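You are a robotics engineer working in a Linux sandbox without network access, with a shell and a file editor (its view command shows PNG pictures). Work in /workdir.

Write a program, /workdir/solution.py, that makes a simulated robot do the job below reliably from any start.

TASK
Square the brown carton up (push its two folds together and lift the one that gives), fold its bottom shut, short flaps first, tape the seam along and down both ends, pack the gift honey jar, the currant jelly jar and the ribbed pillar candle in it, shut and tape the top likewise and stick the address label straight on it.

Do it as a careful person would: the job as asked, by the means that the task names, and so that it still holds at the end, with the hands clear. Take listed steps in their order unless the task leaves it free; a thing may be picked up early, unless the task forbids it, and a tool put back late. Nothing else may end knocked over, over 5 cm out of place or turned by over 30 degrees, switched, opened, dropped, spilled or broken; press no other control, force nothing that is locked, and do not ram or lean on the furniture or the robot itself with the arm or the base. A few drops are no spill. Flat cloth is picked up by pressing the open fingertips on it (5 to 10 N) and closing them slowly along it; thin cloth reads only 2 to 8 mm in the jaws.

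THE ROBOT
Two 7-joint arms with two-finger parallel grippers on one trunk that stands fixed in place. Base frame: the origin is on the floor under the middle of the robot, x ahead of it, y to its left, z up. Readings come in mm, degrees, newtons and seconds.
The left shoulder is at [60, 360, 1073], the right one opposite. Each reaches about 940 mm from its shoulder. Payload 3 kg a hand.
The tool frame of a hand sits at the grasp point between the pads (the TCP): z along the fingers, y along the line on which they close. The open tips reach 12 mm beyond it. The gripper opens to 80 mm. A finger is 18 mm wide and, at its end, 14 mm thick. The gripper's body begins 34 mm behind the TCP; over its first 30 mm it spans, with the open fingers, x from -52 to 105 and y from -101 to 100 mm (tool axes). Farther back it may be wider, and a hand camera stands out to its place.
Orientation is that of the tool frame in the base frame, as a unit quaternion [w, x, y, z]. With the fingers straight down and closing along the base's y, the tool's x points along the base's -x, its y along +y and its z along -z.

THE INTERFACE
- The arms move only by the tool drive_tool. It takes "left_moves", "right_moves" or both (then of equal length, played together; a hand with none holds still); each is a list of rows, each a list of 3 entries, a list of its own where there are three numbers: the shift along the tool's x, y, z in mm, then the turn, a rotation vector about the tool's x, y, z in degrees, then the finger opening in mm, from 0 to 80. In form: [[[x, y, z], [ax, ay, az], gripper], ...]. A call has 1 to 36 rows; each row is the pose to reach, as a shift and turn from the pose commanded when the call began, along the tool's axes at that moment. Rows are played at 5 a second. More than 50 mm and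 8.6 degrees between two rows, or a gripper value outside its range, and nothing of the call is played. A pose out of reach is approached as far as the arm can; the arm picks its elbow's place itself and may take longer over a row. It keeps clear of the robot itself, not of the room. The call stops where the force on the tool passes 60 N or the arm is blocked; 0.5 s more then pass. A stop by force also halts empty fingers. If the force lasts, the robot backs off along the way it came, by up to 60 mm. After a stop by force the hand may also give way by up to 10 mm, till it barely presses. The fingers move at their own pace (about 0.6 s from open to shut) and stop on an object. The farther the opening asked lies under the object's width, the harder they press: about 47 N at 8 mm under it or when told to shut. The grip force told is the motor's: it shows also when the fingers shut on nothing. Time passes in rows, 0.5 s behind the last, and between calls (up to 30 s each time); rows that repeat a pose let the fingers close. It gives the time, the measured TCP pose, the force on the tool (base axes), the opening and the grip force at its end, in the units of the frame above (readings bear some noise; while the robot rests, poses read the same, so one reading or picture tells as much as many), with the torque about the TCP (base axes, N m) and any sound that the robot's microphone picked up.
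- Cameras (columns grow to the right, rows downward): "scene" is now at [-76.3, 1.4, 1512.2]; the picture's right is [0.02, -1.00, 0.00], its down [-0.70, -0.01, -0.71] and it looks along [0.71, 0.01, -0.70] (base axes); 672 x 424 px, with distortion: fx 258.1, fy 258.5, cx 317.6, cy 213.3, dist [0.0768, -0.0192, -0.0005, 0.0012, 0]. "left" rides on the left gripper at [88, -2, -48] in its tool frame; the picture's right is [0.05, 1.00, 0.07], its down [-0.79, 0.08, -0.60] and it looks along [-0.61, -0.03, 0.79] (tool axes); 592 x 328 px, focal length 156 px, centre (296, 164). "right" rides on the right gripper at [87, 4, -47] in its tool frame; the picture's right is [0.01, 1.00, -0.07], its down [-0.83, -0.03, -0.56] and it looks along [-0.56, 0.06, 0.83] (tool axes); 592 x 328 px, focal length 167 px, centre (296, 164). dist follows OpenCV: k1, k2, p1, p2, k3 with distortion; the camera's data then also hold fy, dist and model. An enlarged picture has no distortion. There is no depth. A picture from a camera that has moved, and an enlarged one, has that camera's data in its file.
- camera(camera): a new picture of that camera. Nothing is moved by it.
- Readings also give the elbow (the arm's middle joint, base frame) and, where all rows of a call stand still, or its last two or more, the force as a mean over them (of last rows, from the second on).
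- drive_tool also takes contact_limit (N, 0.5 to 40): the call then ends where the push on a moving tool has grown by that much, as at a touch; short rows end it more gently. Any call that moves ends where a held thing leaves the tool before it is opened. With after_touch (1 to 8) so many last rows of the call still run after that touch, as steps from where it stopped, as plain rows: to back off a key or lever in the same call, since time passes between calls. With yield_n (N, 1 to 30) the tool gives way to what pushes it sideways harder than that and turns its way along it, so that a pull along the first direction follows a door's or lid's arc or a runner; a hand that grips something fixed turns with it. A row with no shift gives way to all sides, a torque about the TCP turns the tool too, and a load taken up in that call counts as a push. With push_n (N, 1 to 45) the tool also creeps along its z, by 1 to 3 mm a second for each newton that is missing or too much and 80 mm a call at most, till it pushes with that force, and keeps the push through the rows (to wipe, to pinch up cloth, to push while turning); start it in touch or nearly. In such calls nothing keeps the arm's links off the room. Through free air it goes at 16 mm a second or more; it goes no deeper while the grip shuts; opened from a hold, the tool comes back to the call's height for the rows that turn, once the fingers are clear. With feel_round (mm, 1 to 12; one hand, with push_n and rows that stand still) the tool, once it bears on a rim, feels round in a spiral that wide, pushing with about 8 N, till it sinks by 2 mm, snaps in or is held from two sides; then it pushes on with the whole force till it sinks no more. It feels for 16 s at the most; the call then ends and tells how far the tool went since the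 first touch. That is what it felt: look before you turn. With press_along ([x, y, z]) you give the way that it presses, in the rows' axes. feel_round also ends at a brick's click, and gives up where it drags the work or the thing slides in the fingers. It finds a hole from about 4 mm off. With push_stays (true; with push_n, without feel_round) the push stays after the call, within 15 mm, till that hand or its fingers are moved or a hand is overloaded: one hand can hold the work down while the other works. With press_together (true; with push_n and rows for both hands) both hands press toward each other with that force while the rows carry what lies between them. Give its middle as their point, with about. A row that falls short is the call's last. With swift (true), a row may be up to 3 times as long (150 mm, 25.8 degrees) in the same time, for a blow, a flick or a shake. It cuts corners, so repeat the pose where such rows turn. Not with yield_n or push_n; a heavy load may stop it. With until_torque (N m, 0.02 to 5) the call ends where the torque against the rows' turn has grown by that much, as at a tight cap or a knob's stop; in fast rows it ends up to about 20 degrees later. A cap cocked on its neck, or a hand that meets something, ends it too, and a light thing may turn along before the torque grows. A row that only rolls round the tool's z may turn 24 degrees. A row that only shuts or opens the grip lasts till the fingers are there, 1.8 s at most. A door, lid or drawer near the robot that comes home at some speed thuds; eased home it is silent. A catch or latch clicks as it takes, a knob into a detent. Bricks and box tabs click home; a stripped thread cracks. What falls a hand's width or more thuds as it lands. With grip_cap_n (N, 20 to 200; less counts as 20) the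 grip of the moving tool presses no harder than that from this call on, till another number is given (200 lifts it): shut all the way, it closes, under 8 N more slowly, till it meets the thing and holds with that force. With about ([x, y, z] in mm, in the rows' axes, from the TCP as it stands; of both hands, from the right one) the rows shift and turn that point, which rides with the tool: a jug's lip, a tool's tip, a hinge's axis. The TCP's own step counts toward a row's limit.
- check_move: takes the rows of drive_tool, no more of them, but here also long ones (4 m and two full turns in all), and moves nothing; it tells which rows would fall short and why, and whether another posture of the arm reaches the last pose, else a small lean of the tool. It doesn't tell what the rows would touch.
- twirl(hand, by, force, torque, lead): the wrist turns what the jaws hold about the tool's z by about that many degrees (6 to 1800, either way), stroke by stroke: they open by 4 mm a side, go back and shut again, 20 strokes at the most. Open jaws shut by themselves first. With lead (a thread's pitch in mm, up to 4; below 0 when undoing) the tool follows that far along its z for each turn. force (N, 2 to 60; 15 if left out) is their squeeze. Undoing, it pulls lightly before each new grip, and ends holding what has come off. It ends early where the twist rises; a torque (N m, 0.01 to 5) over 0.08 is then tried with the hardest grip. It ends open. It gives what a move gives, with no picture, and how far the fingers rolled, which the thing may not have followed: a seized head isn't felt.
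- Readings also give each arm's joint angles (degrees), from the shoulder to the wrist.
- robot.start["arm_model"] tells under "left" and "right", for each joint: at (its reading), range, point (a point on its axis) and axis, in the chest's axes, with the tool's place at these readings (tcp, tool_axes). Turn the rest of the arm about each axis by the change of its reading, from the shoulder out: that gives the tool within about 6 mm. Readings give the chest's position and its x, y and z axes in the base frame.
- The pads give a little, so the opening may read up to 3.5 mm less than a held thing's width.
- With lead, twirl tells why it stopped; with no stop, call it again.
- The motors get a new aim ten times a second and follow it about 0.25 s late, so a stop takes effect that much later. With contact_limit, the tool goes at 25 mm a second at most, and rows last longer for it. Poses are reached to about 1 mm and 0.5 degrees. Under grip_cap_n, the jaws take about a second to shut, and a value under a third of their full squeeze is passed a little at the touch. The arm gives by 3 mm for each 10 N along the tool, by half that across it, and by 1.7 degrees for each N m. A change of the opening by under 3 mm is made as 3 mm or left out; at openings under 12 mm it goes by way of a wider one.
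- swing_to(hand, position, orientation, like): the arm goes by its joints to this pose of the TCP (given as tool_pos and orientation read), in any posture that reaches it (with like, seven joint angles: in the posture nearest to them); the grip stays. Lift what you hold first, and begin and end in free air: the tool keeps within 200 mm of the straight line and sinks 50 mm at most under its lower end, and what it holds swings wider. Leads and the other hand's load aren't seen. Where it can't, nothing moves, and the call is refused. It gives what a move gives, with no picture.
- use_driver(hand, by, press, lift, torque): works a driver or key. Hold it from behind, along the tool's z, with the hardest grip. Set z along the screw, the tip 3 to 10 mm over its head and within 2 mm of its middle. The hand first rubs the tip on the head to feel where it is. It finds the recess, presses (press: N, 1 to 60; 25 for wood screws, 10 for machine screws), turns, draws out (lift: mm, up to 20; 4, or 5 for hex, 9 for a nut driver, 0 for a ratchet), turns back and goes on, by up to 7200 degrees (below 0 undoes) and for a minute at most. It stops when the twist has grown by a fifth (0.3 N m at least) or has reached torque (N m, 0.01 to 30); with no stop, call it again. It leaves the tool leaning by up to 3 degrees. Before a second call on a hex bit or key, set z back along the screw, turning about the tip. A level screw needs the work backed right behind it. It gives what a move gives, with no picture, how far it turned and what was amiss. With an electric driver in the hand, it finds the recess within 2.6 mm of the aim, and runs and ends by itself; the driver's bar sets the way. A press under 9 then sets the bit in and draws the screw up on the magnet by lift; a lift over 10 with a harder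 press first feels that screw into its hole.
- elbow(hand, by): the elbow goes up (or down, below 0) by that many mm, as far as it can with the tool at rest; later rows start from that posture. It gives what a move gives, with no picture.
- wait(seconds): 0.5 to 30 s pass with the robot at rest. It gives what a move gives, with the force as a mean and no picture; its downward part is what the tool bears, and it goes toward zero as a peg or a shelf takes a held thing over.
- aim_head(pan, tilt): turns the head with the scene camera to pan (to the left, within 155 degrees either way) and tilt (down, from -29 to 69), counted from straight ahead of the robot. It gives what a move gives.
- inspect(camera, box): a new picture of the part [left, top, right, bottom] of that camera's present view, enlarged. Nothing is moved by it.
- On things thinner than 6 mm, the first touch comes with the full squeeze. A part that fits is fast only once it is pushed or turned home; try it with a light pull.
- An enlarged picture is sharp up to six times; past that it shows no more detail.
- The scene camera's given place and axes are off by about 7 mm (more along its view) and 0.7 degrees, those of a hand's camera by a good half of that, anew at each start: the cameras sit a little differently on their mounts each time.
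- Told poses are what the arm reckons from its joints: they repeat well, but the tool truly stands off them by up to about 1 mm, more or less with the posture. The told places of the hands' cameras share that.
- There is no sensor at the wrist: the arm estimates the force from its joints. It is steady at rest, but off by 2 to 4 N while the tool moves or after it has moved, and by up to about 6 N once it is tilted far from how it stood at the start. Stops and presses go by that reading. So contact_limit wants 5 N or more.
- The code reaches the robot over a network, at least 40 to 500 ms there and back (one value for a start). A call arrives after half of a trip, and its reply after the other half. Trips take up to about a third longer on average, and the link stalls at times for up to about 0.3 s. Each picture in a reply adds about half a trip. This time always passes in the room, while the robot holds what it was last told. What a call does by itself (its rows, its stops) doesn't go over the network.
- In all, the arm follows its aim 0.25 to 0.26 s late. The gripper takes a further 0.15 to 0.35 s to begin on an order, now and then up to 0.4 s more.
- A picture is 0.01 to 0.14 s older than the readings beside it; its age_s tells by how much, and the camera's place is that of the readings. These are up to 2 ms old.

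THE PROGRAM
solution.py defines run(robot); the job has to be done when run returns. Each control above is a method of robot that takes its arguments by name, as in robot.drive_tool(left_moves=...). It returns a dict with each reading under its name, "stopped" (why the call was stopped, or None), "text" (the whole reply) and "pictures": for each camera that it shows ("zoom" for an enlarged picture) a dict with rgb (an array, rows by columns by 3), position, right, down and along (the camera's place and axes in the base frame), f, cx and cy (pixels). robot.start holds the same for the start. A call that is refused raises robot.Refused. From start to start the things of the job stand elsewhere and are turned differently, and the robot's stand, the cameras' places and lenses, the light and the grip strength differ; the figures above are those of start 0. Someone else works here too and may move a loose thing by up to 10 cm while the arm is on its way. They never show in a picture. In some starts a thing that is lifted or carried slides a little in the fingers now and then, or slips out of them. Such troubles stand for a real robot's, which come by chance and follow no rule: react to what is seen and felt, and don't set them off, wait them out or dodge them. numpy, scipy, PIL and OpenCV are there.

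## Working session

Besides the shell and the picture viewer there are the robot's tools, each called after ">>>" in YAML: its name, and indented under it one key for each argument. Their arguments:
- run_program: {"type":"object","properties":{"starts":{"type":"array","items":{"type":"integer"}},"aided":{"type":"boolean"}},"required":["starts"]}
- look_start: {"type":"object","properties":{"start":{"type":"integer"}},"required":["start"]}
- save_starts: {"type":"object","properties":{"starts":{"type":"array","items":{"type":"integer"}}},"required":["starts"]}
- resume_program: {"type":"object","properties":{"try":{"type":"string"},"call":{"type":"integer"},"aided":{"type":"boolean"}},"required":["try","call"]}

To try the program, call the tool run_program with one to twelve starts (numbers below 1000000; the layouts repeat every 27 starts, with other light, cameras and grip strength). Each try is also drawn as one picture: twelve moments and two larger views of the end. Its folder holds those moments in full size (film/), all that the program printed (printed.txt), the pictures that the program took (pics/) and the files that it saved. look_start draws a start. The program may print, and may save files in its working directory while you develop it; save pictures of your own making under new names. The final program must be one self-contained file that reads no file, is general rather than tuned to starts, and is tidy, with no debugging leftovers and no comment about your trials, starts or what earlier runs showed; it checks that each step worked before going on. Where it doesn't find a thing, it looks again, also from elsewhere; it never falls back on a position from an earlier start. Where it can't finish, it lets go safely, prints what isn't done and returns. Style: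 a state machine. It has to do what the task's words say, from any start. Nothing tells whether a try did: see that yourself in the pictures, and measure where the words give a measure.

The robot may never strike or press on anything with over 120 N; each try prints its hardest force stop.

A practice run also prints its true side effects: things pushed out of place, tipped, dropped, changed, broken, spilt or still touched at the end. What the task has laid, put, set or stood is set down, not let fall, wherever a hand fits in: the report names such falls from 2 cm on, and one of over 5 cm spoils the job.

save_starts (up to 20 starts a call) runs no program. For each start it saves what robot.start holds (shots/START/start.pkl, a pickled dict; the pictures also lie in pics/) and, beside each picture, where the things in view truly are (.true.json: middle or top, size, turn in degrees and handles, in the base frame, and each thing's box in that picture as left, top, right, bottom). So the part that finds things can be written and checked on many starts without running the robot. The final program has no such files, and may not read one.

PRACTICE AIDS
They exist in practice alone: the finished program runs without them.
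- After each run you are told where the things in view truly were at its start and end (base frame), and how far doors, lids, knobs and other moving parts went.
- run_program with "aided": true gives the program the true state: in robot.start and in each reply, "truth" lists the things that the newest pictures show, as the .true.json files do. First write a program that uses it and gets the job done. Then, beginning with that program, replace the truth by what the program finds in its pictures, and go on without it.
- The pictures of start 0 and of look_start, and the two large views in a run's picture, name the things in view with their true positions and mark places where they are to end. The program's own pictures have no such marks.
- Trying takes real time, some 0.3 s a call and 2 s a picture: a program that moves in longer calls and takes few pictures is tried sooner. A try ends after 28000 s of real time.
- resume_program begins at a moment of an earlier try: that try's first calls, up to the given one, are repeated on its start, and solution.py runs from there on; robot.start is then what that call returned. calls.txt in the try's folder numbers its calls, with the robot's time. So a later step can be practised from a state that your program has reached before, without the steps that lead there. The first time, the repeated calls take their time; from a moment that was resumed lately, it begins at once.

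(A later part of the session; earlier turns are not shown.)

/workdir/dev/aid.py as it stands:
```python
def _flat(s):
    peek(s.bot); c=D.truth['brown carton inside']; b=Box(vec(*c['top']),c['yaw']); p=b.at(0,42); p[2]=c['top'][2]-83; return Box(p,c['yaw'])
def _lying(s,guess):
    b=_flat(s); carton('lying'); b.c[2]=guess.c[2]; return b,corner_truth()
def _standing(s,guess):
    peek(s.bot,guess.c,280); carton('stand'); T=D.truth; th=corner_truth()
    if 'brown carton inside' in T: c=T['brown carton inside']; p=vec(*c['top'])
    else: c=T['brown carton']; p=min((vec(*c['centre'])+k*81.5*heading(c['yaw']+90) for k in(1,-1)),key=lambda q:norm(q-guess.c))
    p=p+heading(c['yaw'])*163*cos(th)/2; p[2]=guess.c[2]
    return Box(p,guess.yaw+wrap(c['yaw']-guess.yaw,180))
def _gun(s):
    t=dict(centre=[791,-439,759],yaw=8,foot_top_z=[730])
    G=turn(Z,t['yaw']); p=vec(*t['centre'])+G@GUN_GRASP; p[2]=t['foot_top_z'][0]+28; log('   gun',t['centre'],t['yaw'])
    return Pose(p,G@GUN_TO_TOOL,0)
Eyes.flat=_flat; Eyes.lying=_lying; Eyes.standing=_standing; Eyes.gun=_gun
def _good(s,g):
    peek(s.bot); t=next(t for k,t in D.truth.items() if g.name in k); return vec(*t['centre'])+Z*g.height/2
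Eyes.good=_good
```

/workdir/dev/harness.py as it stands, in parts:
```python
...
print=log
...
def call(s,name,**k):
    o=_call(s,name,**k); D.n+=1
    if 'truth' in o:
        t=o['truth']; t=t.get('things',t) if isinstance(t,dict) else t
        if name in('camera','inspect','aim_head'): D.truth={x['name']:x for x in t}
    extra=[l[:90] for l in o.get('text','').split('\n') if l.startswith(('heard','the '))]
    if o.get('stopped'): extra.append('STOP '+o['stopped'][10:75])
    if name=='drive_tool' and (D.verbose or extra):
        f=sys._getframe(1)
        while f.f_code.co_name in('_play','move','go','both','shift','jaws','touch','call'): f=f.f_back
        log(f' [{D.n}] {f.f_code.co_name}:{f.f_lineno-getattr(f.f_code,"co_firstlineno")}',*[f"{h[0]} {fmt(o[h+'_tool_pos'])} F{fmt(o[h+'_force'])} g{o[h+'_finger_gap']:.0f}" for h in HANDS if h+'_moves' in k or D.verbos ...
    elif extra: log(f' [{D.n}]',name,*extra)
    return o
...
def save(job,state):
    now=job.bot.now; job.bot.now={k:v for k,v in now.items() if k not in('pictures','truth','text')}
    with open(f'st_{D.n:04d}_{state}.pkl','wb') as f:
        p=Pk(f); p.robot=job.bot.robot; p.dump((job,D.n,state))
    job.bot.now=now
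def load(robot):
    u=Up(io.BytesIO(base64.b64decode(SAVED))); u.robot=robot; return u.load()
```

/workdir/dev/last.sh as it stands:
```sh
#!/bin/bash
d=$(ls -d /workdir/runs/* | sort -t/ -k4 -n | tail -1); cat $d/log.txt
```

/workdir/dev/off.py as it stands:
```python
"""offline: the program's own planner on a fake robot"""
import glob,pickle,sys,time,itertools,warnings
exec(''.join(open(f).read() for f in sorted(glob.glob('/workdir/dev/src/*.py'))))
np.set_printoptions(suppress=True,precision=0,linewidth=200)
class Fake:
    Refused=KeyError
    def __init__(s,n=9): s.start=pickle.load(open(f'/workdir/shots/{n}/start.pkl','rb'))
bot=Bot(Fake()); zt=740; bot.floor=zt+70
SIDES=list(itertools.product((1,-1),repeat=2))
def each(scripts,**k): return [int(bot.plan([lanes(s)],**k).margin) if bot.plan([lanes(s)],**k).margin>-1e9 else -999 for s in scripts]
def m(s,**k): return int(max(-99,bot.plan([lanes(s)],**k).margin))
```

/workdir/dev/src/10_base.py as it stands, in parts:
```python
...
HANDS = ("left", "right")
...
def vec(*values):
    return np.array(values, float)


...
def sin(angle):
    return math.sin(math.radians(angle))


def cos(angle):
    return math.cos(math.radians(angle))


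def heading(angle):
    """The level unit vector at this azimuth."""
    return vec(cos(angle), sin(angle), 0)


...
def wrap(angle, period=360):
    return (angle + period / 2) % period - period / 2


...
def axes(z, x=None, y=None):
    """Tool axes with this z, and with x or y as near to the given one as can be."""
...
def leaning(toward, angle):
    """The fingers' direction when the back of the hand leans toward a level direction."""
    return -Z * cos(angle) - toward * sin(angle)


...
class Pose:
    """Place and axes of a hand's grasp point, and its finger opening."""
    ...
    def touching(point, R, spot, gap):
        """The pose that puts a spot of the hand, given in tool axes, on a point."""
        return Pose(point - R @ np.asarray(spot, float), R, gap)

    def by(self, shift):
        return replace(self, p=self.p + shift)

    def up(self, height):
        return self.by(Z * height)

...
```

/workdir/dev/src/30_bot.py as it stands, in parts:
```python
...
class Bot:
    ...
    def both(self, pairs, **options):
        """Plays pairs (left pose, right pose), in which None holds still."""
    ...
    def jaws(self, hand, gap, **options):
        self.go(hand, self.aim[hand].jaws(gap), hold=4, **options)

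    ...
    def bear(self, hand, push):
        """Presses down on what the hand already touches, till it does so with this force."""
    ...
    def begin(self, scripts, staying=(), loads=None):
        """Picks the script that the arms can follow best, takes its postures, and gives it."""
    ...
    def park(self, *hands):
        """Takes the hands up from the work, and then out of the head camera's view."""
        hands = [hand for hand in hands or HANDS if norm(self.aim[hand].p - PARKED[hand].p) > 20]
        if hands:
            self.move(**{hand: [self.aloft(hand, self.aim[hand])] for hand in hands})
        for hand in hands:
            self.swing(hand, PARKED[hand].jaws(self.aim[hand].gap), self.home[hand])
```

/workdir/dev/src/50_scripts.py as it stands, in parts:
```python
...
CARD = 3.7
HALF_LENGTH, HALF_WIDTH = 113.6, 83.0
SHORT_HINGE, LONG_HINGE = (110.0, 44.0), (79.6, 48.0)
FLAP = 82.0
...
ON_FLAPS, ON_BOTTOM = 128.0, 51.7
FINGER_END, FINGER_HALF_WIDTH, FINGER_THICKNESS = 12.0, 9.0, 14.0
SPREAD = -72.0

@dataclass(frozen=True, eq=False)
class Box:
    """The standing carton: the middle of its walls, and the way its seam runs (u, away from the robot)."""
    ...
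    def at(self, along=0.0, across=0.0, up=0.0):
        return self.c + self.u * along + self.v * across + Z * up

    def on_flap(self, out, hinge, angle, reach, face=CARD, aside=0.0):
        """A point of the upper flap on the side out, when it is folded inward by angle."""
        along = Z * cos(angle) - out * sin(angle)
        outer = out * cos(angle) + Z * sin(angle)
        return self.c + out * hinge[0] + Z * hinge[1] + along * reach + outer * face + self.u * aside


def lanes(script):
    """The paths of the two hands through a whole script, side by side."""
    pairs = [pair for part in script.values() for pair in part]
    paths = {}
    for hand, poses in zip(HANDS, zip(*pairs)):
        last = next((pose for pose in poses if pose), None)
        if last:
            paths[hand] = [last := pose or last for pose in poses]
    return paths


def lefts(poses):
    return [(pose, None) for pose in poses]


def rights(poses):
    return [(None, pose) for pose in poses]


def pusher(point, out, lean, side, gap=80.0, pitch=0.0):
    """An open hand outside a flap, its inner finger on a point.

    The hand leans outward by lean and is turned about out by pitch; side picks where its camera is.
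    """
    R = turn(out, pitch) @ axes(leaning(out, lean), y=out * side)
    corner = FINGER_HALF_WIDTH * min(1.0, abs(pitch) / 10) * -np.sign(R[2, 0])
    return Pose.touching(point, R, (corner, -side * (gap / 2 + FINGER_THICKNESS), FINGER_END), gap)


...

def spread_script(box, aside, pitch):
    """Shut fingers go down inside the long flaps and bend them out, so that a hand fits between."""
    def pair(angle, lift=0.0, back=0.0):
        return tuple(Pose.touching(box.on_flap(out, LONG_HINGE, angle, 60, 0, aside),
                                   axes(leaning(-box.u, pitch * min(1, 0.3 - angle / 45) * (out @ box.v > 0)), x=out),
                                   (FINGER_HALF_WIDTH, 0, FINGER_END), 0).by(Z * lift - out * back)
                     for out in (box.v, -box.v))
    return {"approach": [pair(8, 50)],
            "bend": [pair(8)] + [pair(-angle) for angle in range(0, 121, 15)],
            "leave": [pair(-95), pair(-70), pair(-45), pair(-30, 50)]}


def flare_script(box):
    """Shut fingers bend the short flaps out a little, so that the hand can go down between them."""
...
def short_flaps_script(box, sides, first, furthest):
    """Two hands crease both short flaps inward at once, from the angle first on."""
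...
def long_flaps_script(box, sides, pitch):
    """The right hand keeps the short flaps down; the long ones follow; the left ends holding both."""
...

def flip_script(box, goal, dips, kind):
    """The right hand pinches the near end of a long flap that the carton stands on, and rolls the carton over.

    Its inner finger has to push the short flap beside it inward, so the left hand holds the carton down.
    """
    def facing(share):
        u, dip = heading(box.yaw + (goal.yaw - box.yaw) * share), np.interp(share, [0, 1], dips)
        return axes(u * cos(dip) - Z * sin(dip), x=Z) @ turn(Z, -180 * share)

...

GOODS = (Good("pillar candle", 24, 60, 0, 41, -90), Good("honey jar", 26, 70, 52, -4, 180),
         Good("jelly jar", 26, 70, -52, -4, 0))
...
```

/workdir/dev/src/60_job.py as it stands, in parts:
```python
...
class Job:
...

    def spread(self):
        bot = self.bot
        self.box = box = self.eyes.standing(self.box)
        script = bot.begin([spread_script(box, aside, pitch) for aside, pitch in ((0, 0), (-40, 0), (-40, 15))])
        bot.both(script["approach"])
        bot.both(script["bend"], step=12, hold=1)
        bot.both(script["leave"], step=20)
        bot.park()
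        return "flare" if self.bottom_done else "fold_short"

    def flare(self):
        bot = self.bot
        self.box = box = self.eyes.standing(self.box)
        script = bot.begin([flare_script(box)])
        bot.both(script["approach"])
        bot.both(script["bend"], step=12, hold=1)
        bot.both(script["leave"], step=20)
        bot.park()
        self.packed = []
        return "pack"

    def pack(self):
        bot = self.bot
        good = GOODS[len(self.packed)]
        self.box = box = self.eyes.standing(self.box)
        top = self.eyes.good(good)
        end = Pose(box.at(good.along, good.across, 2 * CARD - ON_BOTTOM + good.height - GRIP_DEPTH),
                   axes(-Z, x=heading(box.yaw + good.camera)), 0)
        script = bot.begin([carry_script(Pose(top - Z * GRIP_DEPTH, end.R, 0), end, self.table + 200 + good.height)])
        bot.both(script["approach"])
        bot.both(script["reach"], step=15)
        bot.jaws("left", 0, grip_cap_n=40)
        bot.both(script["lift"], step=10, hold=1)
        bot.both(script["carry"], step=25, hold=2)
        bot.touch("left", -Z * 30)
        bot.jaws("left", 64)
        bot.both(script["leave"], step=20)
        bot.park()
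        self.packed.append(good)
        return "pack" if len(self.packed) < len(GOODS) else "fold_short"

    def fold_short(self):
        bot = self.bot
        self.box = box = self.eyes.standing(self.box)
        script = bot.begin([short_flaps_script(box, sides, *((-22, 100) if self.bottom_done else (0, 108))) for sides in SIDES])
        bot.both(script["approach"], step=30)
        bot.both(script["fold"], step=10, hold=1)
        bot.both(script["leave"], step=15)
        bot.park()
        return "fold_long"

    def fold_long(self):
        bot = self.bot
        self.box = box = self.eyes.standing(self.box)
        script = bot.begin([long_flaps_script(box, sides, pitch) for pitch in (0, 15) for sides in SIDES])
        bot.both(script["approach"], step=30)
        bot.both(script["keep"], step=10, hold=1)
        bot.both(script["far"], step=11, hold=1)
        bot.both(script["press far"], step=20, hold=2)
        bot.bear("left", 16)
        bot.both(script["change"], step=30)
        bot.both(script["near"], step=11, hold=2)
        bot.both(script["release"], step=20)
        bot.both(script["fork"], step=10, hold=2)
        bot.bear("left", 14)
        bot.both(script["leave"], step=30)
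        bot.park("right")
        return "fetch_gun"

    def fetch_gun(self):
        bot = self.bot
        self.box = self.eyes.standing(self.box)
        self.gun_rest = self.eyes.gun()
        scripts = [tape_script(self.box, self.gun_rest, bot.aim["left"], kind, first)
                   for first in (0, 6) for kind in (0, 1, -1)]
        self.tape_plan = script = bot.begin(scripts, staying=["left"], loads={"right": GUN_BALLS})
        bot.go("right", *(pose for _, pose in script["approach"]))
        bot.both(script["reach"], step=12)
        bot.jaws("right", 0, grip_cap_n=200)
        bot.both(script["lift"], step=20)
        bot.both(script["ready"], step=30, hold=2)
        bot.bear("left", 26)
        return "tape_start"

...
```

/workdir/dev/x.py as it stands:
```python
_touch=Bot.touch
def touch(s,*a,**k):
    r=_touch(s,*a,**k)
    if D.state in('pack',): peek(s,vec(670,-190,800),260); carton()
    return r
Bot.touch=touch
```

View /tmp/m.png

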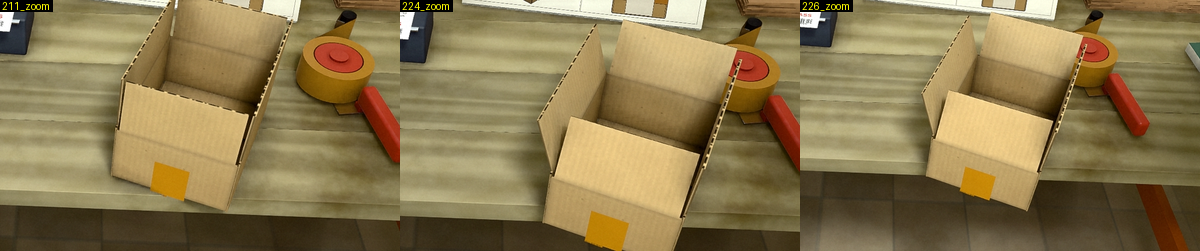

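```bash
cd /workdir/dev; ls ../runs/055_start9/film; tail -18 ../runs/055_start9/calls.txt | cut -c1-150; python mont.py -c 4 -w 400 'film/*.png'
```

```text
00_301s.png
01_318s.png
02_318s.png
03_342s.png
04_360s.png
05_366s.png
06_366s.png
07_387s.png
08_399s.png
09_400s.png
10_400s.png
11_400s.png
167 360.4 s swing_to
168 365.9 s swing_to
169 366.1 s camera
170 366.3 s inspect
171 368.9 s drive_tool
172 371.3 s swing_to
173 373.2 s drive_tool
174 376.2 s swing_to
175 381.1 s drive_tool
176 387.2 s drive_tool
177 390.7 s drive_tool
178 392.9 s drive_tool
179 395.8 s swing_to
180 398.8 s swing_to
181 398.9 s camera
182 399.2 s inspect
183 399.6 s camera
184 399.8 s inspect
/workdir/runs/055_start9 (1600, 750) ['00_301s.png', '01_318s.png', '02_318s.png', '03_342s.png', '04_360s.png', '05_366s.png', '06_366s.png', '07_387s.png', '08_399s.png', '09_400s.png', '10_400s.png', '11_400s.png']
```

View /tmp/m.png

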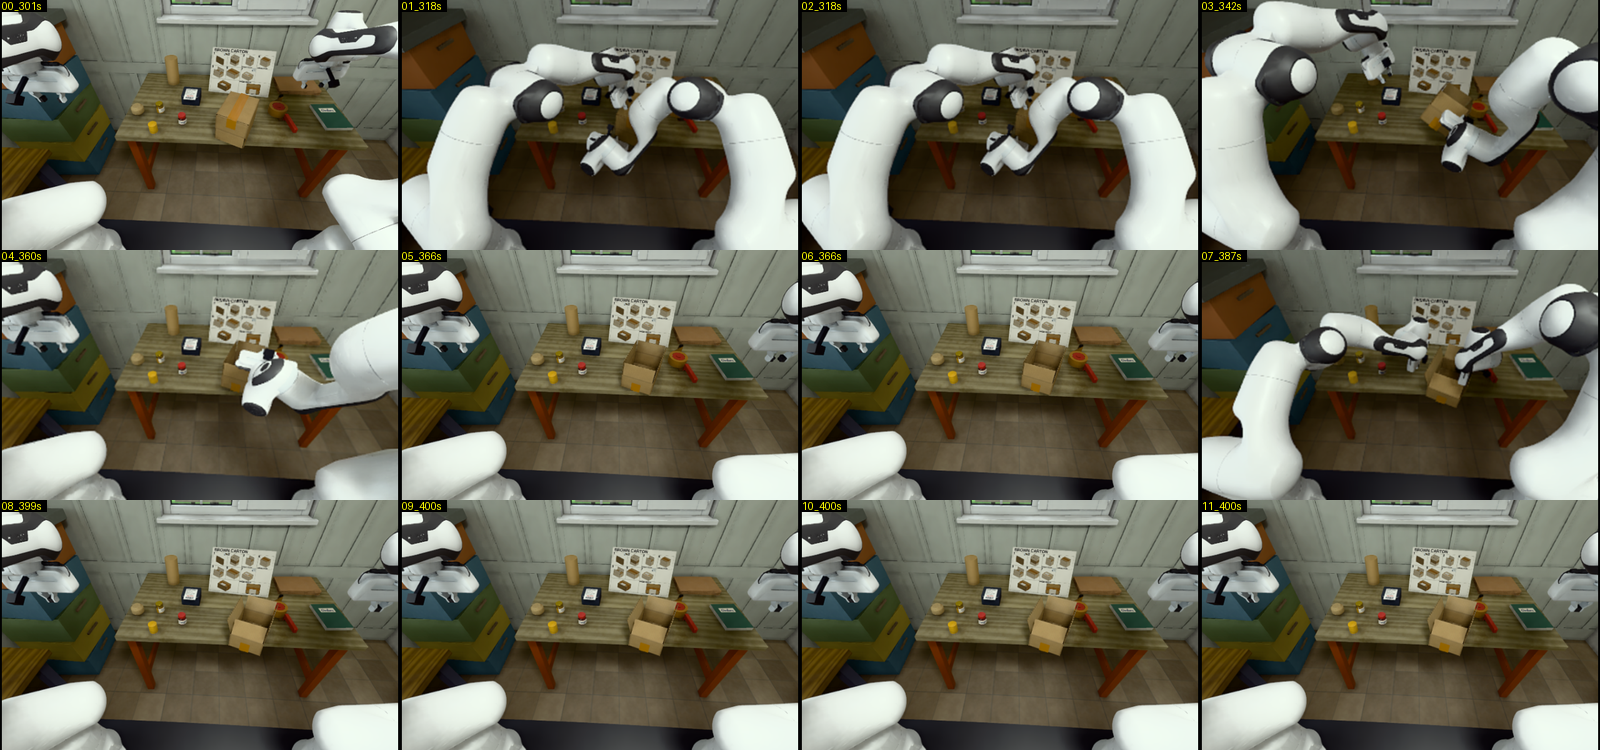

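```bash
cd /workdir/dev; python -c "
from PIL import Image
im=Image.open('../runs/055_start9/film/07_387s.png'); print(im.size); W,H=im.size; im.crop((int(.42*W),int(.22*H),int(.8*W),int(.68*H))).resize((700,535),Image.LANCZOS).save('/tmp/m.png')"
cat > t3.py <<'E'
from off import *
zt=730;bot.floor=zt+60
for x,y in ((686,-189),(665,-150),(650,-190),(665,-230),(640,-120)):
  for h in (ON_BOTTOM,ON_FLAPS):
    b=Box(vec(x,y,zt+h),-23)
    print(x,y,h,[m(spread_script(b,a,p)) for a,p in ((0, 0), (-40, 0), (-40, 15))],m(flare_script(b)),max(m(short_flaps_script(b,s,-22,100)) for s in SIDES),max(m(long_flaps_script(b,s,p)) for s in SIDES for p in (0,15)))
E
python t3.py
```

```text
(640, 400)
686 -189 51.7 [-17, 22, 22] 2 15 22
686 -189 128.0 [-27, 19, 22] -1 -4 22
665 -150 51.7 [22, 22, 22] 9 22 22
665 -150 128.0 [20, 22, 22] 4 17 22
650 -190 51.7 [22, 22, 22] 4 22 22
650 -190 128.0 [7, 22, 22] 0 22 22
665 -230 51.7 [-26, 22, 22] -3 22 22
665 -230 128.0 [-34, 8, 17] -8 22 22
640 -120 51.7 [22, 22, 22] 16 22 22
640 -120 128.0 [22, 22, 22] 11 22 22
```

View /tmp/m.png

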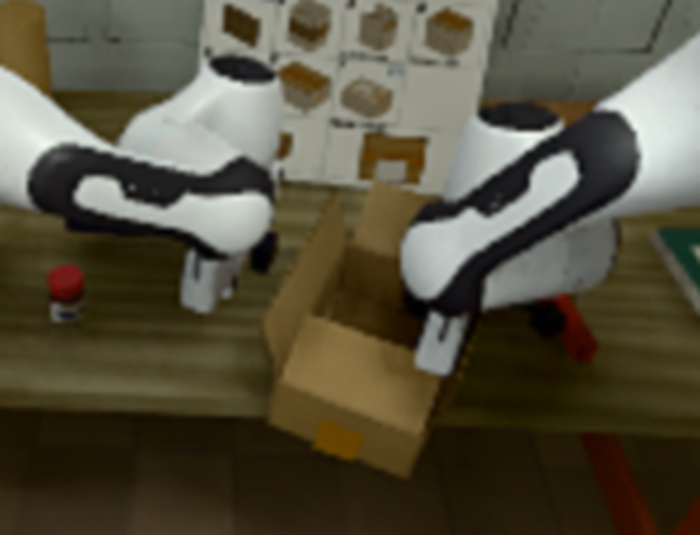

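```bash
cd /workdir/dev
python - <<'E'
import json
d=json.load(open('/workdir/shots/9/pics/000_scene.true.json')); d=d if isinstance(d,list) else d.get('things',d)
for t in d: print(t['name'],t.get('size'))
p='src/50_scripts.py'; s=open(p).read()
i=s.index('def spread_script'); j=s.index('def flip_script')
s=s[:i]+'''def anchor_pose(box):
    """The left hand pressing the carton down by the upper edge of its left wall."""
    return Pose.touching(box.at(-10, LONG_HINGE[0] + 3, LONG_HINGE[1] + 1), axes(leaning(box.v, 22), x=box.v),
                         (FINGER_HALF_WIDTH, 0, FINGER_END), 60)


def on_short_flap(box, end, angle, reach, inside=False):
    """The shut right hand against the outer or inner face of the far (1) or near (-1) short flap."""
    R = axes(leaning(-box.u, 8 if end > 0 else 0), x=-box.v)
    facing = (1 if inside else -1) * end * np.sign(R[:, 1] @ box.u)
    point = box.on_flap(box.u * end, SHORT_HINGE, angle, reach, 0 if inside else CARD) - box.v * 12
    return Pose.touching(point, R, (0, facing * FINGER_THICKNESS, FINGER_END), 0)


def spread_script(found, box, flare):
    """Bends the long flaps out so that a hand fits in, and with flare the short ones a little too.

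    The right hand pinches its flap, draws the carton from where it is found to box, and holds it for the left hand.
    Then the left hand holds it for the right.
    """
    def pinch(box):
        return Pose(box.on_flap(-box.v, LONG_HINGE, 0, 70, CARD / 2, 35), axes(-Z, x=-box.u), 0)

    def left(angle):
        return Pose.touching(box.on_flap(box.v, LONG_HINGE, angle, 62, 0, -40), axes(-Z, x=box.v),
                             (FINGER_HALF_WIDTH, 0, FINGER_END), 0)

    def right(angle):
        return Pose.touching(box.on_flap(-box.v, LONG_HINGE, angle, 60, 0, 35), axes(-Z, x=-box.u),
                             (0, 22, FINGER_END), 44)

    def flaring(end):
        poses = [on_short_flap(box, end, angle, 64, inside=True) for angle in (24, 0, -20, -42, -15, 8)]
        return [poses[0].up(45)] + poses + [poses[-1].up(45)]

    anchor = anchor_pose(box)
    return {"approach": [(left(10).by(Z * 60 + box.v * 90), pinch(found).up(55).jaws(44))],
            "straddle": rights([pinch(found).jaws(44)]),
            "draw": rights([pinch(found).up(4), pinch(box).up(4), pinch(box).up(-2)]),
            "enter": lefts([left(10).up(45), left(10)]),
            "bend left": lefts([left(-angle) for angle in range(0, 121, 15)]),
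            "anchor": lefts([left(-90), left(-60), left(-40), anchor.up(25), anchor.up(-3)]),
            "bend right": rights([right(-angle) for angle in range(0, 121, 15)]),
            "let go": rights([right(-90), right(-60), right(-40), right(-40).up(60)]),
            "flare": rights(flaring(1) + flaring(-1) if flare else []),
            "leave": [(anchor.by(Z * 110 + box.v * 50), right(-40).up(90))]}


def close_script(box, sides, pitch, first, furthest):
    """Folds the short flaps, from the angle first to furthest, and then the long ones over them.

    Creased flaps spring half way back, so the right hand keeps the short ones down till the left long one is on
    them. One hand or the other holds the carton all the time; the left ends holding both long flaps.
    """
    def creasing(end):
        poses = [on_short_flap(box, end, angle, reach) for angle, reach in
                 ((0, 64), (15, 64), (30, 62), (45, 60), (60, 56), (75, 52), (90, 50), (furthest, 50))]
        outside = poses[0].by(box.u * end * (18 - FLAP * sin(first)))
        return {f"behind {end}": rights([outside.up(45), outside]), f"crease {end}": rights(poses),
                f"off {end}": rights([poses[5], poses[3], poses[3].up(65)])}

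    def folder(out, side, aside, pitch):
        def pose(angle, reach, lean, sink=0.0, back=0.0):
            point = box.on_flap(out, LONG_HINGE, angle, reach, aside=aside)
            return pusher(point, out, lean, side, pitch=pitch).by(out * back - Z * sink)
        return pose

    def sweep(pose):
        return [pose(angle, FLAP, 0, 10) for angle in (SPREAD, -60, -45, -30)] + [
            pose(-15, 70, 4), pose(0, 68, 8), pose(10, 66, 8), pose(20, 64, 8), pose(35, 58, 15),
            pose(50, 50, 22), pose(70, 44, 22), pose(90, 42, 22), pose(90, 42, 22, 5)]

    def fork(angle, gap, lift=0.0):
        point = box.on_flap(box.v, LONG_HINGE, angle, 62, aside=-85) - box.v * gap / 2
        return Pose.touching(point, axes(leaning(-box.u, 8), x=-box.u), (0, 0, FINGER_END), gap).up(lift + 1.2)

    left, right = folder(box.v, sides[0], -25, -pitch), folder(-box.v, sides[1], 60, 0)
    keeper = Pose(box.at(0, -74, LONG_HINGE[1] + FINGER_END), axes(-Z, x=-box.v), 76)
    anchor = anchor_pose(box)
    return {
        "approach": [(anchor.by(Z * 110 + box.v * 50), keeper.up(130)), (anchor.up(15), None)],
        "anchor": lefts([anchor.up(-3)]),
        **creasing(-1), **creasing(1),
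        "keep": rights([keeper.up(85), keeper.up(55), keeper.up(-2)]),
        "behind left": lefts([anchor.up(45), left(SPREAD, FLAP, 0, -40, 22), left(SPREAD, FLAP, 0, 10, 22)]),
        "fold left": lefts(sweep(left)),
        "behind right": rights([keeper.by(Z * 60 - box.v * 30), right(SPREAD, FLAP, 0, -50, 22),
                                right(SPREAD, FLAP, 0, 10, 22)]),
        "fold right": rights(sweep(right)),
        "release": lefts([left(70, 50, 22), left(45, 60, 22), left(20, 70, 22, -10), left(20, 70, 22, -40, 10),
                          fork(15, 60, 50)]),
        "fork": lefts([fork(15, 60), fork(30, 60), fork(45, 50), fork(60, 36), fork(75, 36), fork(90, 36),
                       fork(90, 36, -6)]),
        "leave": rights([right(90, 42, 22, -80, 40), right(90, 42, 0, -160, 120)])}


'''+s[j:]
open(p,'w').write(s)
p='src/60_job.py'; s=open(p).read()
i=s.index('    def spread('); j=s.index('    def pack('); k=s.index('    def fold_short('); l=s.index('    def fetch_gun(')
s=s[:i]+'''    def spread(self):
        bot = self.bot
        found = self.eyes.standing(self.box)
        self.box = Box(vec(*self.spot[:2], found.c[2]), -24)
        script = bot.begin([spread_script(found, self.box, self.bottom_done)])
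        bot.both(script["approach"])
        bot.both(script["straddle"], step=15)
        bot.jaws("right", 0, grip_cap_n=25)
        bot.both(script["draw"], step=10, hold=2)
        bot.bear("right", 14)
        bot.both(script["enter"], step=25)
        bot.both(script["bend left"], step=12, hold=2)
        bot.both(script["anchor"], step=15, hold=2)
        bot.bear("left", 30)
        bot.jaws("right", 44)
        bot.both(script["bend right"], step=12, hold=2)
        bot.both(script["let go"], step=20)
        if script["flare"]:
            bot.both(script["flare"], step=15)
        bot.both(script["leave"], step=30)
        bot.park()
        self.packed = []
        return "pack" if self.bottom_done else "fold_short"

'''+s[j:k]+'''    def fold_short(self):
        bot = self.bot
        self.box = box = self.eyes.standing(self.box)
        first, furthest = (-22, 100) if self.bottom_done else (0, 108)
        self.script = script = bot.begin([close_script(box, sides, pitch, first, furthest)
                                          for pitch in (0, 15) for sides in SIDES])
        bot.both(script["approach"], step=30)
        bot.both(script["anchor"], step=6, hold=2)
        bot.bear("left", 30)
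        for end in (-1, 1):
            bot.both(script[f"behind {end}"], step=30)
            bot.both(script[f"crease {end}"], step=10, hold=2)
            bot.both(script[f"off {end}"], step=20)
        return "fold_long"

    def fold_long(self):
        bot, script = self.bot, self.script
        bot.both(script["keep"], step=12, hold=2)
        bot.bear("right", 26)
        bot.both(script["behind left"], step=25)
        bot.both(script["fold left"], step=11, hold=2)
        bot.bear("left", 22)
        bot.both(script["behind right"], step=25)
        bot.both(script["fold right"], step=11, hold=2)
        bot.bear("right", 18)
        bot.both(script["release"], step=20)
        bot.both(script["fork"], step=10, hold=2)
        bot.bear("left", 18)
        bot.both(script["leave"], step=30)
        bot.park("right")
        return "fetch_gun"

'''+s[l:]
open(p,'w').write(s)
E
cat > t3.py <<'E'
from off import *
zt=740;bot.floor=zt+60
for x,y in ((686,-189),(665,-150),(650,-190),(665,-230),(640,-120),(640,-260)):
  for h in (ON_BOTTOM,ON_FLAPS):
    b=Box(vec(x,y,zt+h),-24); top=h<100
    print(x,y,h,m(spread_script(b,b,top)),[m(close_script(b,s,p,-22*top,100)) for p in (0,15) for s in SIDES])
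E
python t3.py
```

```text
gift honey jar [52.0, 52.0, 70.0]
brown carton inside [208.0, 148.0]
currant jelly jar [52.0, 52.0, 70.0]
ribbed pillar candle [48.0, 48.0, 60.0]
address label [76.0, 114.0, 0.0]
brown carton front bottom flap None
brown carton left bottom flap None
brown carton back bottom flap None
brown carton left wall None
brown carton back wall None
brown carton left top flap None
brown carton front top flap None
brown carton back top flap None
parcel string ball [76.0, 76.0, 60.0]
686 -189 51.7 22 [22, 22, 17, 17, 22, 22, -99, -99]
686 -189 128.0 10 [10, 10, 4, 4, 10, 10, -99, -99]
665 -150 51.7 22 [22, 22, 22, 22, 22, 22, -99, -99]
665 -150 128.0 22 [22, 22, 22, 22, 22, 22, -99, -99]
650 -190 51.7 22 [22, 22, 22, 22, 22, 22, -99, -99]
650 -190 128.0 22 [22, 22, 22, 22, 22, 22, -99, -99]
665 -230 51.7 19 [19, 19, 14, 14, 19, 19, -99, -99]
665 -230 128.0 1 [9, 9, -1, -1, 9, 9, -99, -99]
640 -120 51.7 22 [22, 22, 22, 22, 22, 22, -99, -99]
640 -120 128.0 22 [22, 22, 22, 22, 22, 22, -99, -99]
640 -260 51.7 19 [22, 22, 19, 19, 22, 22, -99, -99]
640 -260 128.0 0 [16, 16, 10, 10, 16, 16, -99, -99]
```

```bash
cd /workdir/dev; sed -i "s/while f.f_code.co_name in('_play'/if not extra and 'bear' in [x.name for x in traceback.extract_stack(limit=8)]: return o\n        while f.f_code.co_name in('_play'/; s/log(f' \[{D.n}\] {f.f_code.co_name}:/if extra or f.f_code.co_name not in('swing','park'): log(f' [{D.n}] {f.f_code.co_name}:/" harness.py; python b.py -r 44 spread -s take_label -v pack,spread,fold_short,fold_long
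```

```text
resume 044_start9 call 30
```

>>> resume_program:
  try: "044_start9"
  call: 30
  aided: true

```text
start 9: the program ran to its end; ended at 150 s after 38 calls; force stops 1, the hardest at 92 N; side effects: parcel back bottom is still touched; parcel left bottom is still touched; picture: runs/056_start9/film.png
truly, at the start (base frame, mm): gift honey jar middle [807.0, 313.0, 765.0], turned -30.0 degrees; brown carton inside top [646.0, -42.0, 814.0], turned -86.0 degrees; currant jelly jar middle [709.0, 159.0, 765.0], turned -72.0 degrees; ribbed pillar candle middle [638.0, 315.0, 760.0], turned -141.0 degrees; address label middle [903.0, 125.0, 805.0], turned -94.0 degrees; brown carton front bottom flap middle [599.0, -45.0, 732.0], turned to 0.0 degrees (shut 90.0, open 0.0); brown carton left bottom flap middle [601.0, -15.0, 739.0], turned to 0.0 degrees (shut 90.0, open 0.0); brown carton back bottom flap middle [611.0, -205.0, 741.0], turned to 0.0 degrees (shut 90.0, open 0.0); brown carton left wall middle [686.0, -9.0, 739.0], turned to 2.0 degrees (shut 90.0, open 0.0); brown carton back wall middle [699.0, -198.0, 741.0], turned to 178.0 degrees (shut 90.0, open 0.0); brown carton left top flap middle [770.0, -3.0, 739.0], turned to 0.0 degrees (shut 90.0, open 0.0); brown carton front top flap middle [776.0, -32.0, 732.0], turned to 0.0 degrees (shut 90.0, open 0.0); brown carton back top flap middle [788.0, -192.0, 741.0], turned to 0.0 degrees (shut 90.0, open 0.0); parcel string ball middle [789.0, 449.0, 760.0], turned -117.0 degrees
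truly, at the end (base frame, mm): brown carton middle [716.0, -239.0, 859.0], turned -21.0 degrees; gift honey jar middle [807.0, 313.0, 765.0], turned -30.0 degrees; brown carton inside top [745.0, -163.0, 901.0], turned -21.0 degrees; currant jelly jar middle [709.0, 159.0, 765.0], turned -72.0 degrees; ribbed pillar candle middle [638.0, 315.0, 760.0], turned -141.0 degrees; address label middle [903.0, 125.0, 805.0], turned -94.0 degrees; brown carton left bottom flap middle [624.0, -117.0, 943.0], turned to 9.4 degrees (shut 90.0, open 0.0); brown carton back bottom flap middle [742.0, -39.0, 918.0], turned to -74.2 degrees (shut 90.0, open 0.0); brown carton back wall middle [728.0, -76.0, 859.0], turned to 72.6 degrees (shut 90.0, open 0.0); brown carton left wall middle [618.0, -117.0, 859.0], turned to 107.4 degrees (shut 90.0, open 0.0); brown carton back top flap middle [728.0, -75.0, 770.0], turned to -0.2 degrees (shut 90.0, open 0.0); brown carton left top flap middle [618.0, -117.0, 774.0], turned to 0.0 degrees (shut 90.0, open 0.0); brown carton front bottom flap middle [702.0, -273.0, 923.0], turned to -66.5 degrees (shut 90.0, open 0.0); brown carton right bottom flap middle [826.0, -198.0, 944.0], turned to -0.0 degrees (shut 90.0, open 0.0); brown carton right wall middle [826.0, -197.0, 859.0], turned to 107.4 degrees (shut 90.0, open 0.0); brown carton front top flap middle [716.0, -238.0, 770.0], turned to 0.5 degrees (shut 90.0, open 0.0)
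truly, parts that move: brown carton front bottom flap turns from 90 (shut) to 0 (open) degrees: 0 at the start, -127.9 to 0.1 on the way, -66.5 at the end; brown carton left bottom flap turns from 90 (shut) to 0 (open) degrees: 0 at the start, 0 to 9.4 on the way, 9.4 at the end; brown carton back bottom flap turns from 90 (shut) to 0 (open) degrees: 0 at the start, -135.5 to 0.3 on the way, -74.2 at the end; brown carton left wall turns from 90 (shut) to 0 (open) degrees: 2 at the start, 2 to 135 on the way, 107.4 at the end; brown carton back wall turns from 90 (shut) to 0 (open) degrees: 178 at the start, 45 to 178 on the way, 72.6 at the end; brown carton left top flap turns from 90 (shut) to 0 (open) degrees: 0 at the start, 0 to 0 on the way, 0 at the end; brown carton front top flap turns from 90 (shut) to 0 (open) degrees: 0 at the start, -0.4 to 0.6 on the way, 0.5 at the end; brown carton back top flap turns from 90 (shut) to 0 (open) degrees: 0 at the start, -1 to 0.7 on the way, -0.2 at the end
```

```bash
cd /workdir/dev; ./last.sh | cut -c1-130; python mont.py -c 5 -w 330 'pics/*zoom.png'
```

```text
== spread @30 t=71
    stand  ('626,-220,859', -24.0, 90) ('660,-146,901', -24.0)
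   plan 0/1 margin 22
 [37] spread:5 l 689,4,1040 F1,0,-0 g0 r 661,-236,1032 F0,1,-1 g44
 [38] spread:6 r 661,-236,978 F0,-0,-1 g44
 [39] spread:7 r 661,-236,978 F-0,-0,2 g3
 [40] spread:8 r 664,-238,978 F1,-0,5 g3
 [42] spread:10 l 653,-80,980 F1,2,-1 g0
 [43] spread:11 l 681,-20,893 F2,-0,7 g0
 [44] spread:12 l 689,-74,924 F2,1,8 g60
 [48] spread:14 r 665,-239,977 F-0,1,-2 g43
 [49] spread:15 r 635,-305,892 F-0,-0,8 g43
 [50] spread:16 r 639,-293,1025 F0,1,-2 g43
 [51] spread:19 l 708,-29,1033 F1,2,0 g60 r 639,-293,1056 F0,-1,-2 g43
== fold_short @54 t=128
    stand frontB=-67 ('632,-217,859', -24.0, 90) ('665,-142,901', -24.0)
   plan 0/8 margin 22
 [60] fold_short:6 l 690,-67,938 F1,0,-0 g60 r 637,-212,1049 F-0,-0,0 g76
 [61] fold_short:7 l 691,-68,924 F-2,1,8 g60
 [65] fold_short:10 r 530,-95,980 F-0,0,0 g40
 [66] fold_short:11 r 600,-124,948 F-0,-2,4 g1 STOP  row 14 (right hand): the force on the tool passed its limit at 9
           ~~~~~~~~~^^^^^^^^^^^^^^^^^^^^
  File "solution.py", line 272, in move
    if self._play({hand: poses[:count] for hand, poses in rows.items()}, arguments):
       ~~~~~~~~~~^^^^^^^^^^^^^^^^^^^^^^^^^^^^^^^^^^^^^^^^^^^^^^^^^^^^^^^^^^^^^^^^^^
  File "solution.py", line 297, in _play
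    raise Trouble(stopped)
<run_path>.Trouble: stopped in row 14 (right hand): the force on the tool passed its limit at 92 N (the readings are from after th

[  9.  52.  31.  70.  -1.  60. -85.] [ 13.  15.  11. 119.  -6.  44. -38.]
    end backB=-74 frontB=-66 leftB=9 leftW=107 ('716,-239,859', -21.0, 90) ('745,-163,901', -21.0)
/workdir/runs/056_start9 (990, 207) ['044_zoom.png', '076_zoom.png', '090_zoom.png']
```

View /tmp/m.png

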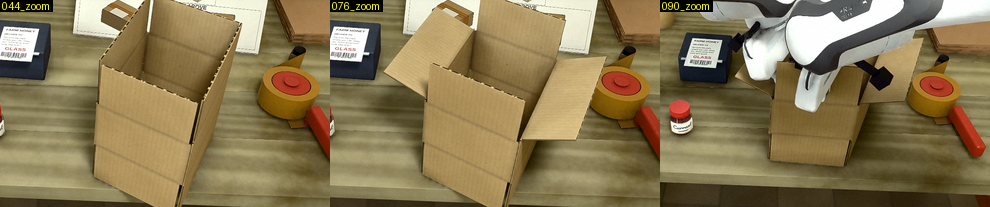

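```bash
cd /workdir/dev
python - <<'E'
p='src/50_scripts.py'; s=open(p).read()
i=s.index('@dataclass(frozen=True, eq=False)\nclass Box'); j=s.index('def lanes')
s=s[:i]+'''NEAR, FAR, LEFT, RIGHT = (-1, 0), (1, 0), (0, 1), (0, -1)


@dataclass(frozen=True, eq=False)
class Box:
    """The carton: the middle of its walls, the way its seam runs (u, away from the robot), its corner angle."""
    c: np.ndarray
    yaw: float
    corner: float = 90.0

    @property
    def u(self):
        return heading(self.yaw)

    @property
    def v(self):
        return heading(self.yaw + 90)

    def at(self, along=0.0, across=0.0, up=0.0):
        return self.c + self.u * along + heading(self.yaw + self.corner) * across + Z * up

    def out(self, side):
        """The outward normal of a wall."""
        return side[0] * heading(self.yaw + self.corner - 90) + side[1] * self.v

    def on_flap(self, side, angle, reach, face=CARD, aside=0.0):
        """A point of a wall's upper flap, when that is folded inward by angle; face is 0 on its inside."""
        if side[0]:
            hinge = self.at(side[0] * SHORT_HINGE[0], aside, SHORT_HINGE[1])
        else:
            hinge = self.at(aside, side[1] * LONG_HINGE[0], LONG_HINGE[1])
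        out = self.out(side)
        return hinge + (Z * cos(angle) - out * sin(angle)) * reach + (out * cos(angle) + Z * sin(angle)) * face


'''+s[j:]
s=s.replace('''def pusher(''','''def only(hand, poses):
    return lefts(poses) if hand == "left" else rights(poses)


def pusher(''')
i=s.index('def anchor_pose'); j=s.index('def flip_script')
s=s[:i]+'''def spread_script(found, box, for_packing):
    """Bends the right long flap out, so that a hand fits in; for packing also the left and the near one.

    The left hand pinches its flap, draws the carton from where it is found to box, and holds it for the right hand.
    Then the right hand holds it for the left.
    """
    def pinch(box):
        return Pose(box.on_flap(LEFT, 0, 70, CARD / 2, -45), axes(-Z, x=-box.u), 0)

    def right(angle):
        return Pose.touching(box.on_flap(RIGHT, angle, 62, 0, 45), axes(-Z, x=-box.v),
                             (FINGER_HALF_WIDTH, 0, FINGER_END), 0)

    def left(angle):
        return Pose.touching(box.on_flap(LEFT, angle, 60, 0, -45), axes(-Z, x=-box.u), (0, -22, FINGER_END), 44)

    def near(angle):
        return Pose.touching(box.on_flap(NEAR, angle, 66, 0, 50), axes(-Z, x=-box.u),
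                             (FINGER_HALF_WIDTH, 0, FINGER_END), 0)

    script = {"approach": [(pinch(found).up(55).jaws(44), right(10).by(Z * 60 - box.v * 110))],
              "straddle": lefts([pinch(found).jaws(44)]),
              "draw": lefts([pinch(found).up(4), pinch(box).up(4), pinch(box).up(-2)]),
              "enter": rights([right(10).up(45), right(10)]),
              "bend right": rights([right(-angle) for angle in range(0, 121, 15)]),
              "off right": rights([right(-90), right(-60), right(-40)])}
    if not for_packing:
        return {**script, "leave": [(pinch(box).up(60).jaws(44), right(-40).up(80))]}
    anchor = Pose.touching(box.at(0, -HALF_WIDTH, LONG_HINGE[1] + 1), axes(leaning(-box.v, 22), x=-box.v),
                           (FINGER_HALF_WIDTH, 0, FINGER_END), 60)
    return {**script,
            "anchor": rights([anchor.up(25), anchor.up(-3)]),
            "bend left": lefts([left(-angle) for angle in range(0, 121, 15)]),
            "off left": lefts([left(-90), left(-60), left(-40), left(-40).up(65), near(26).up(45), near(26)]),
            "bend near": lefts([near(angle) for angle in (0, -20, -42)]),
            "leave": lefts([near(-15), near(10)]) + [(near(10).up(70), anchor.by(Z * 110 - box.v * 40))]}


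def short_flaps_script(found, box, first, flared, furthest):
    """Creases the short flaps inward: the left hand the near one, the right hand the far one.

    While the hand named first does so, the other one pinches its own flap, which it has drawn to its place in box.
    Then the first holds the carton down by the edge of its wall.
    """
    second = "right" if first == "left" else "left"
    side = {"left": NEAR, "right": FAR}

    def pinch(box):
        out = box.out(side[second])
        return Pose(box.on_flap(side[second], 0, 70, CARD / 2, -12), axes(-Z, x=np.cross(out, Z) * side[second][0]), 0)

    def sheared(share):
        corner = found.corner + (90 - found.corner) * share
        yaw, held = box.yaw + 90 - corner, side[second][0] * SHORT_HINGE[0]
        return Box(box.at(held) - heading(yaw) * held, yaw, corner)

    def push(hand, angle, reach, gap=80, lean=8):
        shape = sheared(min(1, angle / 45) if hand == first else 1)
        return pusher(shape.on_flap(side[hand], angle, reach, aside=-12), shape.out(side[hand]), lean, -side[hand][0], gap)

    def behind(hand):
        return push(hand, 0, 62, 0, 0).by(box.out(side[hand]) * (50 if flared and hand == "left" else 18))

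    def crease(hand):
        return only(hand, [push(hand, 0, 62, 0, 0), push(hand, 15, 60, 20, 4), push(hand, 30, 58, 50)] + [
            push(hand, angle, reach) for angle, reach in ((45, 55), (60, 52), (75, 48), (90, 48), (furthest, 48))])

    def off(hand):
        return [push(hand, 80, 48), push(hand, 60, 48), push(hand, 40, 50)]

    def pair(of_first, of_second):
        return (of_first, of_second) if first == "left" else (of_second, of_first)

    anchor = push(first, 90, 2)
    return {"approach": [pair(behind(first).by(Z * 70 + box.out(side[first]) * 15), pinch(found).up(55).jaws(44))],
            "straddle": only(second, [pinch(found).jaws(44)]),
            "draw": only(second, [pinch(found).up(4), pinch(box).up(4), pinch(box).up(-2)]),
            "behind first": only(first, [behind(first)]),
            "crease first": crease(first),
            "anchor": only(first, off(first) + [anchor.up(30), anchor.up(-3)]),
            "behind second": only(second, [pinch(box).up(40).jaws(16), behind(second).up(45), behind(second)]),
            "crease second": crease(second),
            "leave": only(second, off(second)) + [pair(anchor.up(120), off(second)[-1].up(80))]}


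def long_flaps_script(box, sides, pitch, left_spread):
    """Folds the long flaps over the short ones, which the right hand keeps down, since creases spring back.

    One hand or the other holds the carton all the time; the left ends holding both long flaps.
    """
    def folder(wall, side, aside, pitch):
        def pose(angle, reach, lean, sink=0.0, back=0.0):
            out = box.out(wall)
            point = box.on_flap(wall, angle, reach, aside=aside)
            return pusher(point, out, lean, side, pitch=pitch).by(out * back - Z * sink)
        return pose

    def behind(pose, spread):
        return [pose(SPREAD, FLAP, 0, sink, 22) if spread else pose(-15, 70, 4, sink, 8) for sink in (-60, 10)]

    def sweep(pose, spread):
        return [pose(angle, FLAP, 0, 10) for angle in (SPREAD, -60, -45, -30) if spread] + [
            pose(-15, 70, 4), pose(0, 68, 8), pose(10, 66, 8), pose(20, 64, 8), pose(35, 58, 15),
            pose(50, 50, 22), pose(70, 44, 22), pose(90, 42, 22), pose(90, 42, 22, 5)]

    def fork(angle, gap, lift=0.0):
        point = box.on_flap(LEFT, angle, 62, aside=-85) - box.v * gap / 2
        return Pose.touching(point, axes(leaning(-box.u, 8), x=-box.u), (0, 0, FINGER_END), gap).up(lift + 1.2)

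    left, right = folder(LEFT, sides[0], -25, -pitch), folder(RIGHT, sides[1], 60, 0)
    keeper = Pose(box.at(0, -74, LONG_HINGE[1] + FINGER_END), axes(-Z, x=-box.v), 76)
    return {
        "approach": [(behind(left, left_spread)[0], keeper.up(110)), (None, keeper.up(60))],
        "keep": rights([keeper.up(-2)]),
        "fold left": lefts(behind(left, left_spread)[1:] + sweep(left, left_spread)),
        "behind right": rights([keeper.by(Z * 60 - box.v * 30)] + behind(right, True)),
        "fold right": rights(sweep(right, True)),
        "release": lefts([left(70, 50, 22), left(45, 60, 22), left(20, 70, 22, -10), left(20, 70, 22, -40, 10),
                          fork(15, 60, 50)]),
        "fork": lefts([fork(15, 60), fork(30, 60), fork(45, 50), fork(60, 36), fork(75, 36), fork(90, 36),
                       fork(90, 36, -6)]),
        "leave": rights([right(90, 42, 22, -80, 40), right(90, 42, 0, -160, 120)])}


'''+s[j:]
s=s.replace('"honey jar", 26, 70, 52, -4','"honey jar", 26, 70, 47, -4').replace('24, 60, 0, 41','24, 60, -4, 41')
open(p,'w').write(s)
p='src/60_job.py'; s=open(p).read()
i=s.index('    def spread('); j=s.index('    def pack('); k=s.index('    def fold_short('); l=s.index('    def fetch_gun(')
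s=s[:i]+'''    def spread(self):
        bot = self.bot
        found = self.eyes.standing(self.box)
        self.box = Box(vec(*self.spot[:2], found.c[2]), -24 + 90 - found.corner, found.corner)
        script = bot.begin([spread_script(found, self.box, self.bottom_done)])
        bot.both(script["approach"])
        bot.both(script["straddle"], step=15)
        bot.jaws("left", 0, grip_cap_n=25)
        bot.both(script["draw"], step=10, hold=2)
        bot.bear("left", 14)
        bot.both(script["enter"], step=25)
        bot.both(script["bend right"], step=12, hold=2)
        bot.both(script["off right"], step=20)
        if self.bottom_done:
            bot.both(script["anchor"], step=15, hold=2)
            bot.bear("right", 30)
        bot.jaws("left", 44)
        if self.bottom_done:
            bot.both(script["bend left"], step=12, hold=2)
            bot.both(script["off left"], step=20)
            bot.both(script["bend near"], step=12, hold=2)
        bot.both(script["leave"], step=25)
        bot.park()
        self.packed = []
        return "pack" if self.bottom_done else "fold_short"

'''+s[j:k]+'''    def fold_short(self):
        bot = self.bot
        found = self.eyes.standing(self.box)
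        self.box = Box(vec(*self.spot[:2], found.c[2]), -24)
        first, second = HANDS if found.corner > 90 else HANDS[::-1]
        script = bot.begin([short_flaps_script(found, self.box, first, self.bottom_done, 102 if self.bottom_done else 108)])
        bot.both(script["approach"])
        bot.both(script["straddle"], step=15)
        bot.jaws(second, 0, grip_cap_n=25)
        bot.both(script["draw"], step=10, hold=2)
        bot.bear(second, 16)
        bot.both(script["behind first"], step=25)
        bot.both(script["crease first"], step=10, hold=2)
        bot.both(script["anchor"], step=15, hold=2)
        bot.bear(first, 26)
        bot.jaws(second, 16)
        bot.both(script["behind second"], step=25)
        bot.both(script["crease second"], step=10, hold=2)
        bot.both(script["leave"], step=20)
        bot.park()
        return "fold_long"

    def fold_long(self):
        bot = self.bot
        self.eyes.standing(self.box)
        script = bot.begin([long_flaps_script(self.box, sides, pitch, self.bottom_done)
                            for pitch in (0, 15) for sides in SIDES])
        bot.both(script["approach"], step=30)
        bot.both(script["keep"], step=8, hold=2)
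        bot.bear("right", 26)
        bot.both(script["fold left"], step=11, hold=2)
        bot.bear("left", 22)
        bot.both(script["behind right"], step=25)
        bot.both(script["fold right"], step=11, hold=2)
        bot.bear("right", 18)
        bot.both(script["release"], step=20)
        bot.both(script["fork"], step=10, hold=2)
        bot.bear("left", 18)
        bot.both(script["leave"], step=30)
        bot.park("right")
        return "fetch_gun"

'''+s[l:]
open(p,'w').write(s)
p='aid.py'; s=open(p).read()
s=s.replace("return Box(p,guess.yaw+wrap(c['yaw']-guess.yaw,180))","return Box(p,guess.yaw+wrap(c['yaw']-guess.yaw,180),th if guess.c[2]>820 else 180-th)")
open(p,'w').write(s)
E
cat > t3.py <<'E'
from off import *
zt=740;bot.floor=zt+60
b=Box(vec(665,-150,860),-24); s=short_flaps_script(b,b,'left',0,108); print(s['straddle'][0][1].R[:,0]@b.v,s['crease first'][0][0].R[:,0]@b.v,s['crease second'][0][1].R[:,0]@b.v, short_flaps_script(b,b,'right',0,108)['straddle'][0][0].R[:,0]@b.v)
for x,y in ((686,-189),(665,-150),(650,-190),(665,-230),(640,-120),(640,-260)):
  for h in (ON_BOTTOM,ON_FLAPS):
    b=Box(vec(x,y,zt+h),-24); top=h<100
    print(x,y,h,m(spread_script(b,b,top)),[m(short_flaps_script(b,b,f,top,105)) for f in HANDS],[m(long_flaps_script(b,s,0,top)) for s in SIDES])
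E
python t3.py
```

```text
-1.0 -1.0 -1.0 -1.0
686 -189 51.7 22 [11, 0] [22, 22, 22, 22]
686 -189 128.0 22 [10, -21] [17, 17, 17, 17]
665 -150 51.7 22 [11, 14] [22, 22, 22, 22]
665 -150 128.0 22 [10, -1] [22, 22, 22, 22]
650 -190 51.7 22 [6, 10] [22, 22, 22, 22]
650 -190 128.0 22 [6, 8] [22, 22, 22, 22]
665 -230 51.7 22 [5, 8] [22, 22, 22, 22]
665 -230 128.0 15 [5, 7] [14, 14, 14, 14]
640 -120 51.7 22 [10, 13] [22, 22, 22, 22]
640 -120 128.0 22 [8, 11] [22, 22, 22, 22]
640 -260 51.7 22 [0, 4] [22, 22, 22, 22]
640 -260 128.0 13 [1, 3] [18, 18, 18, 18]
```

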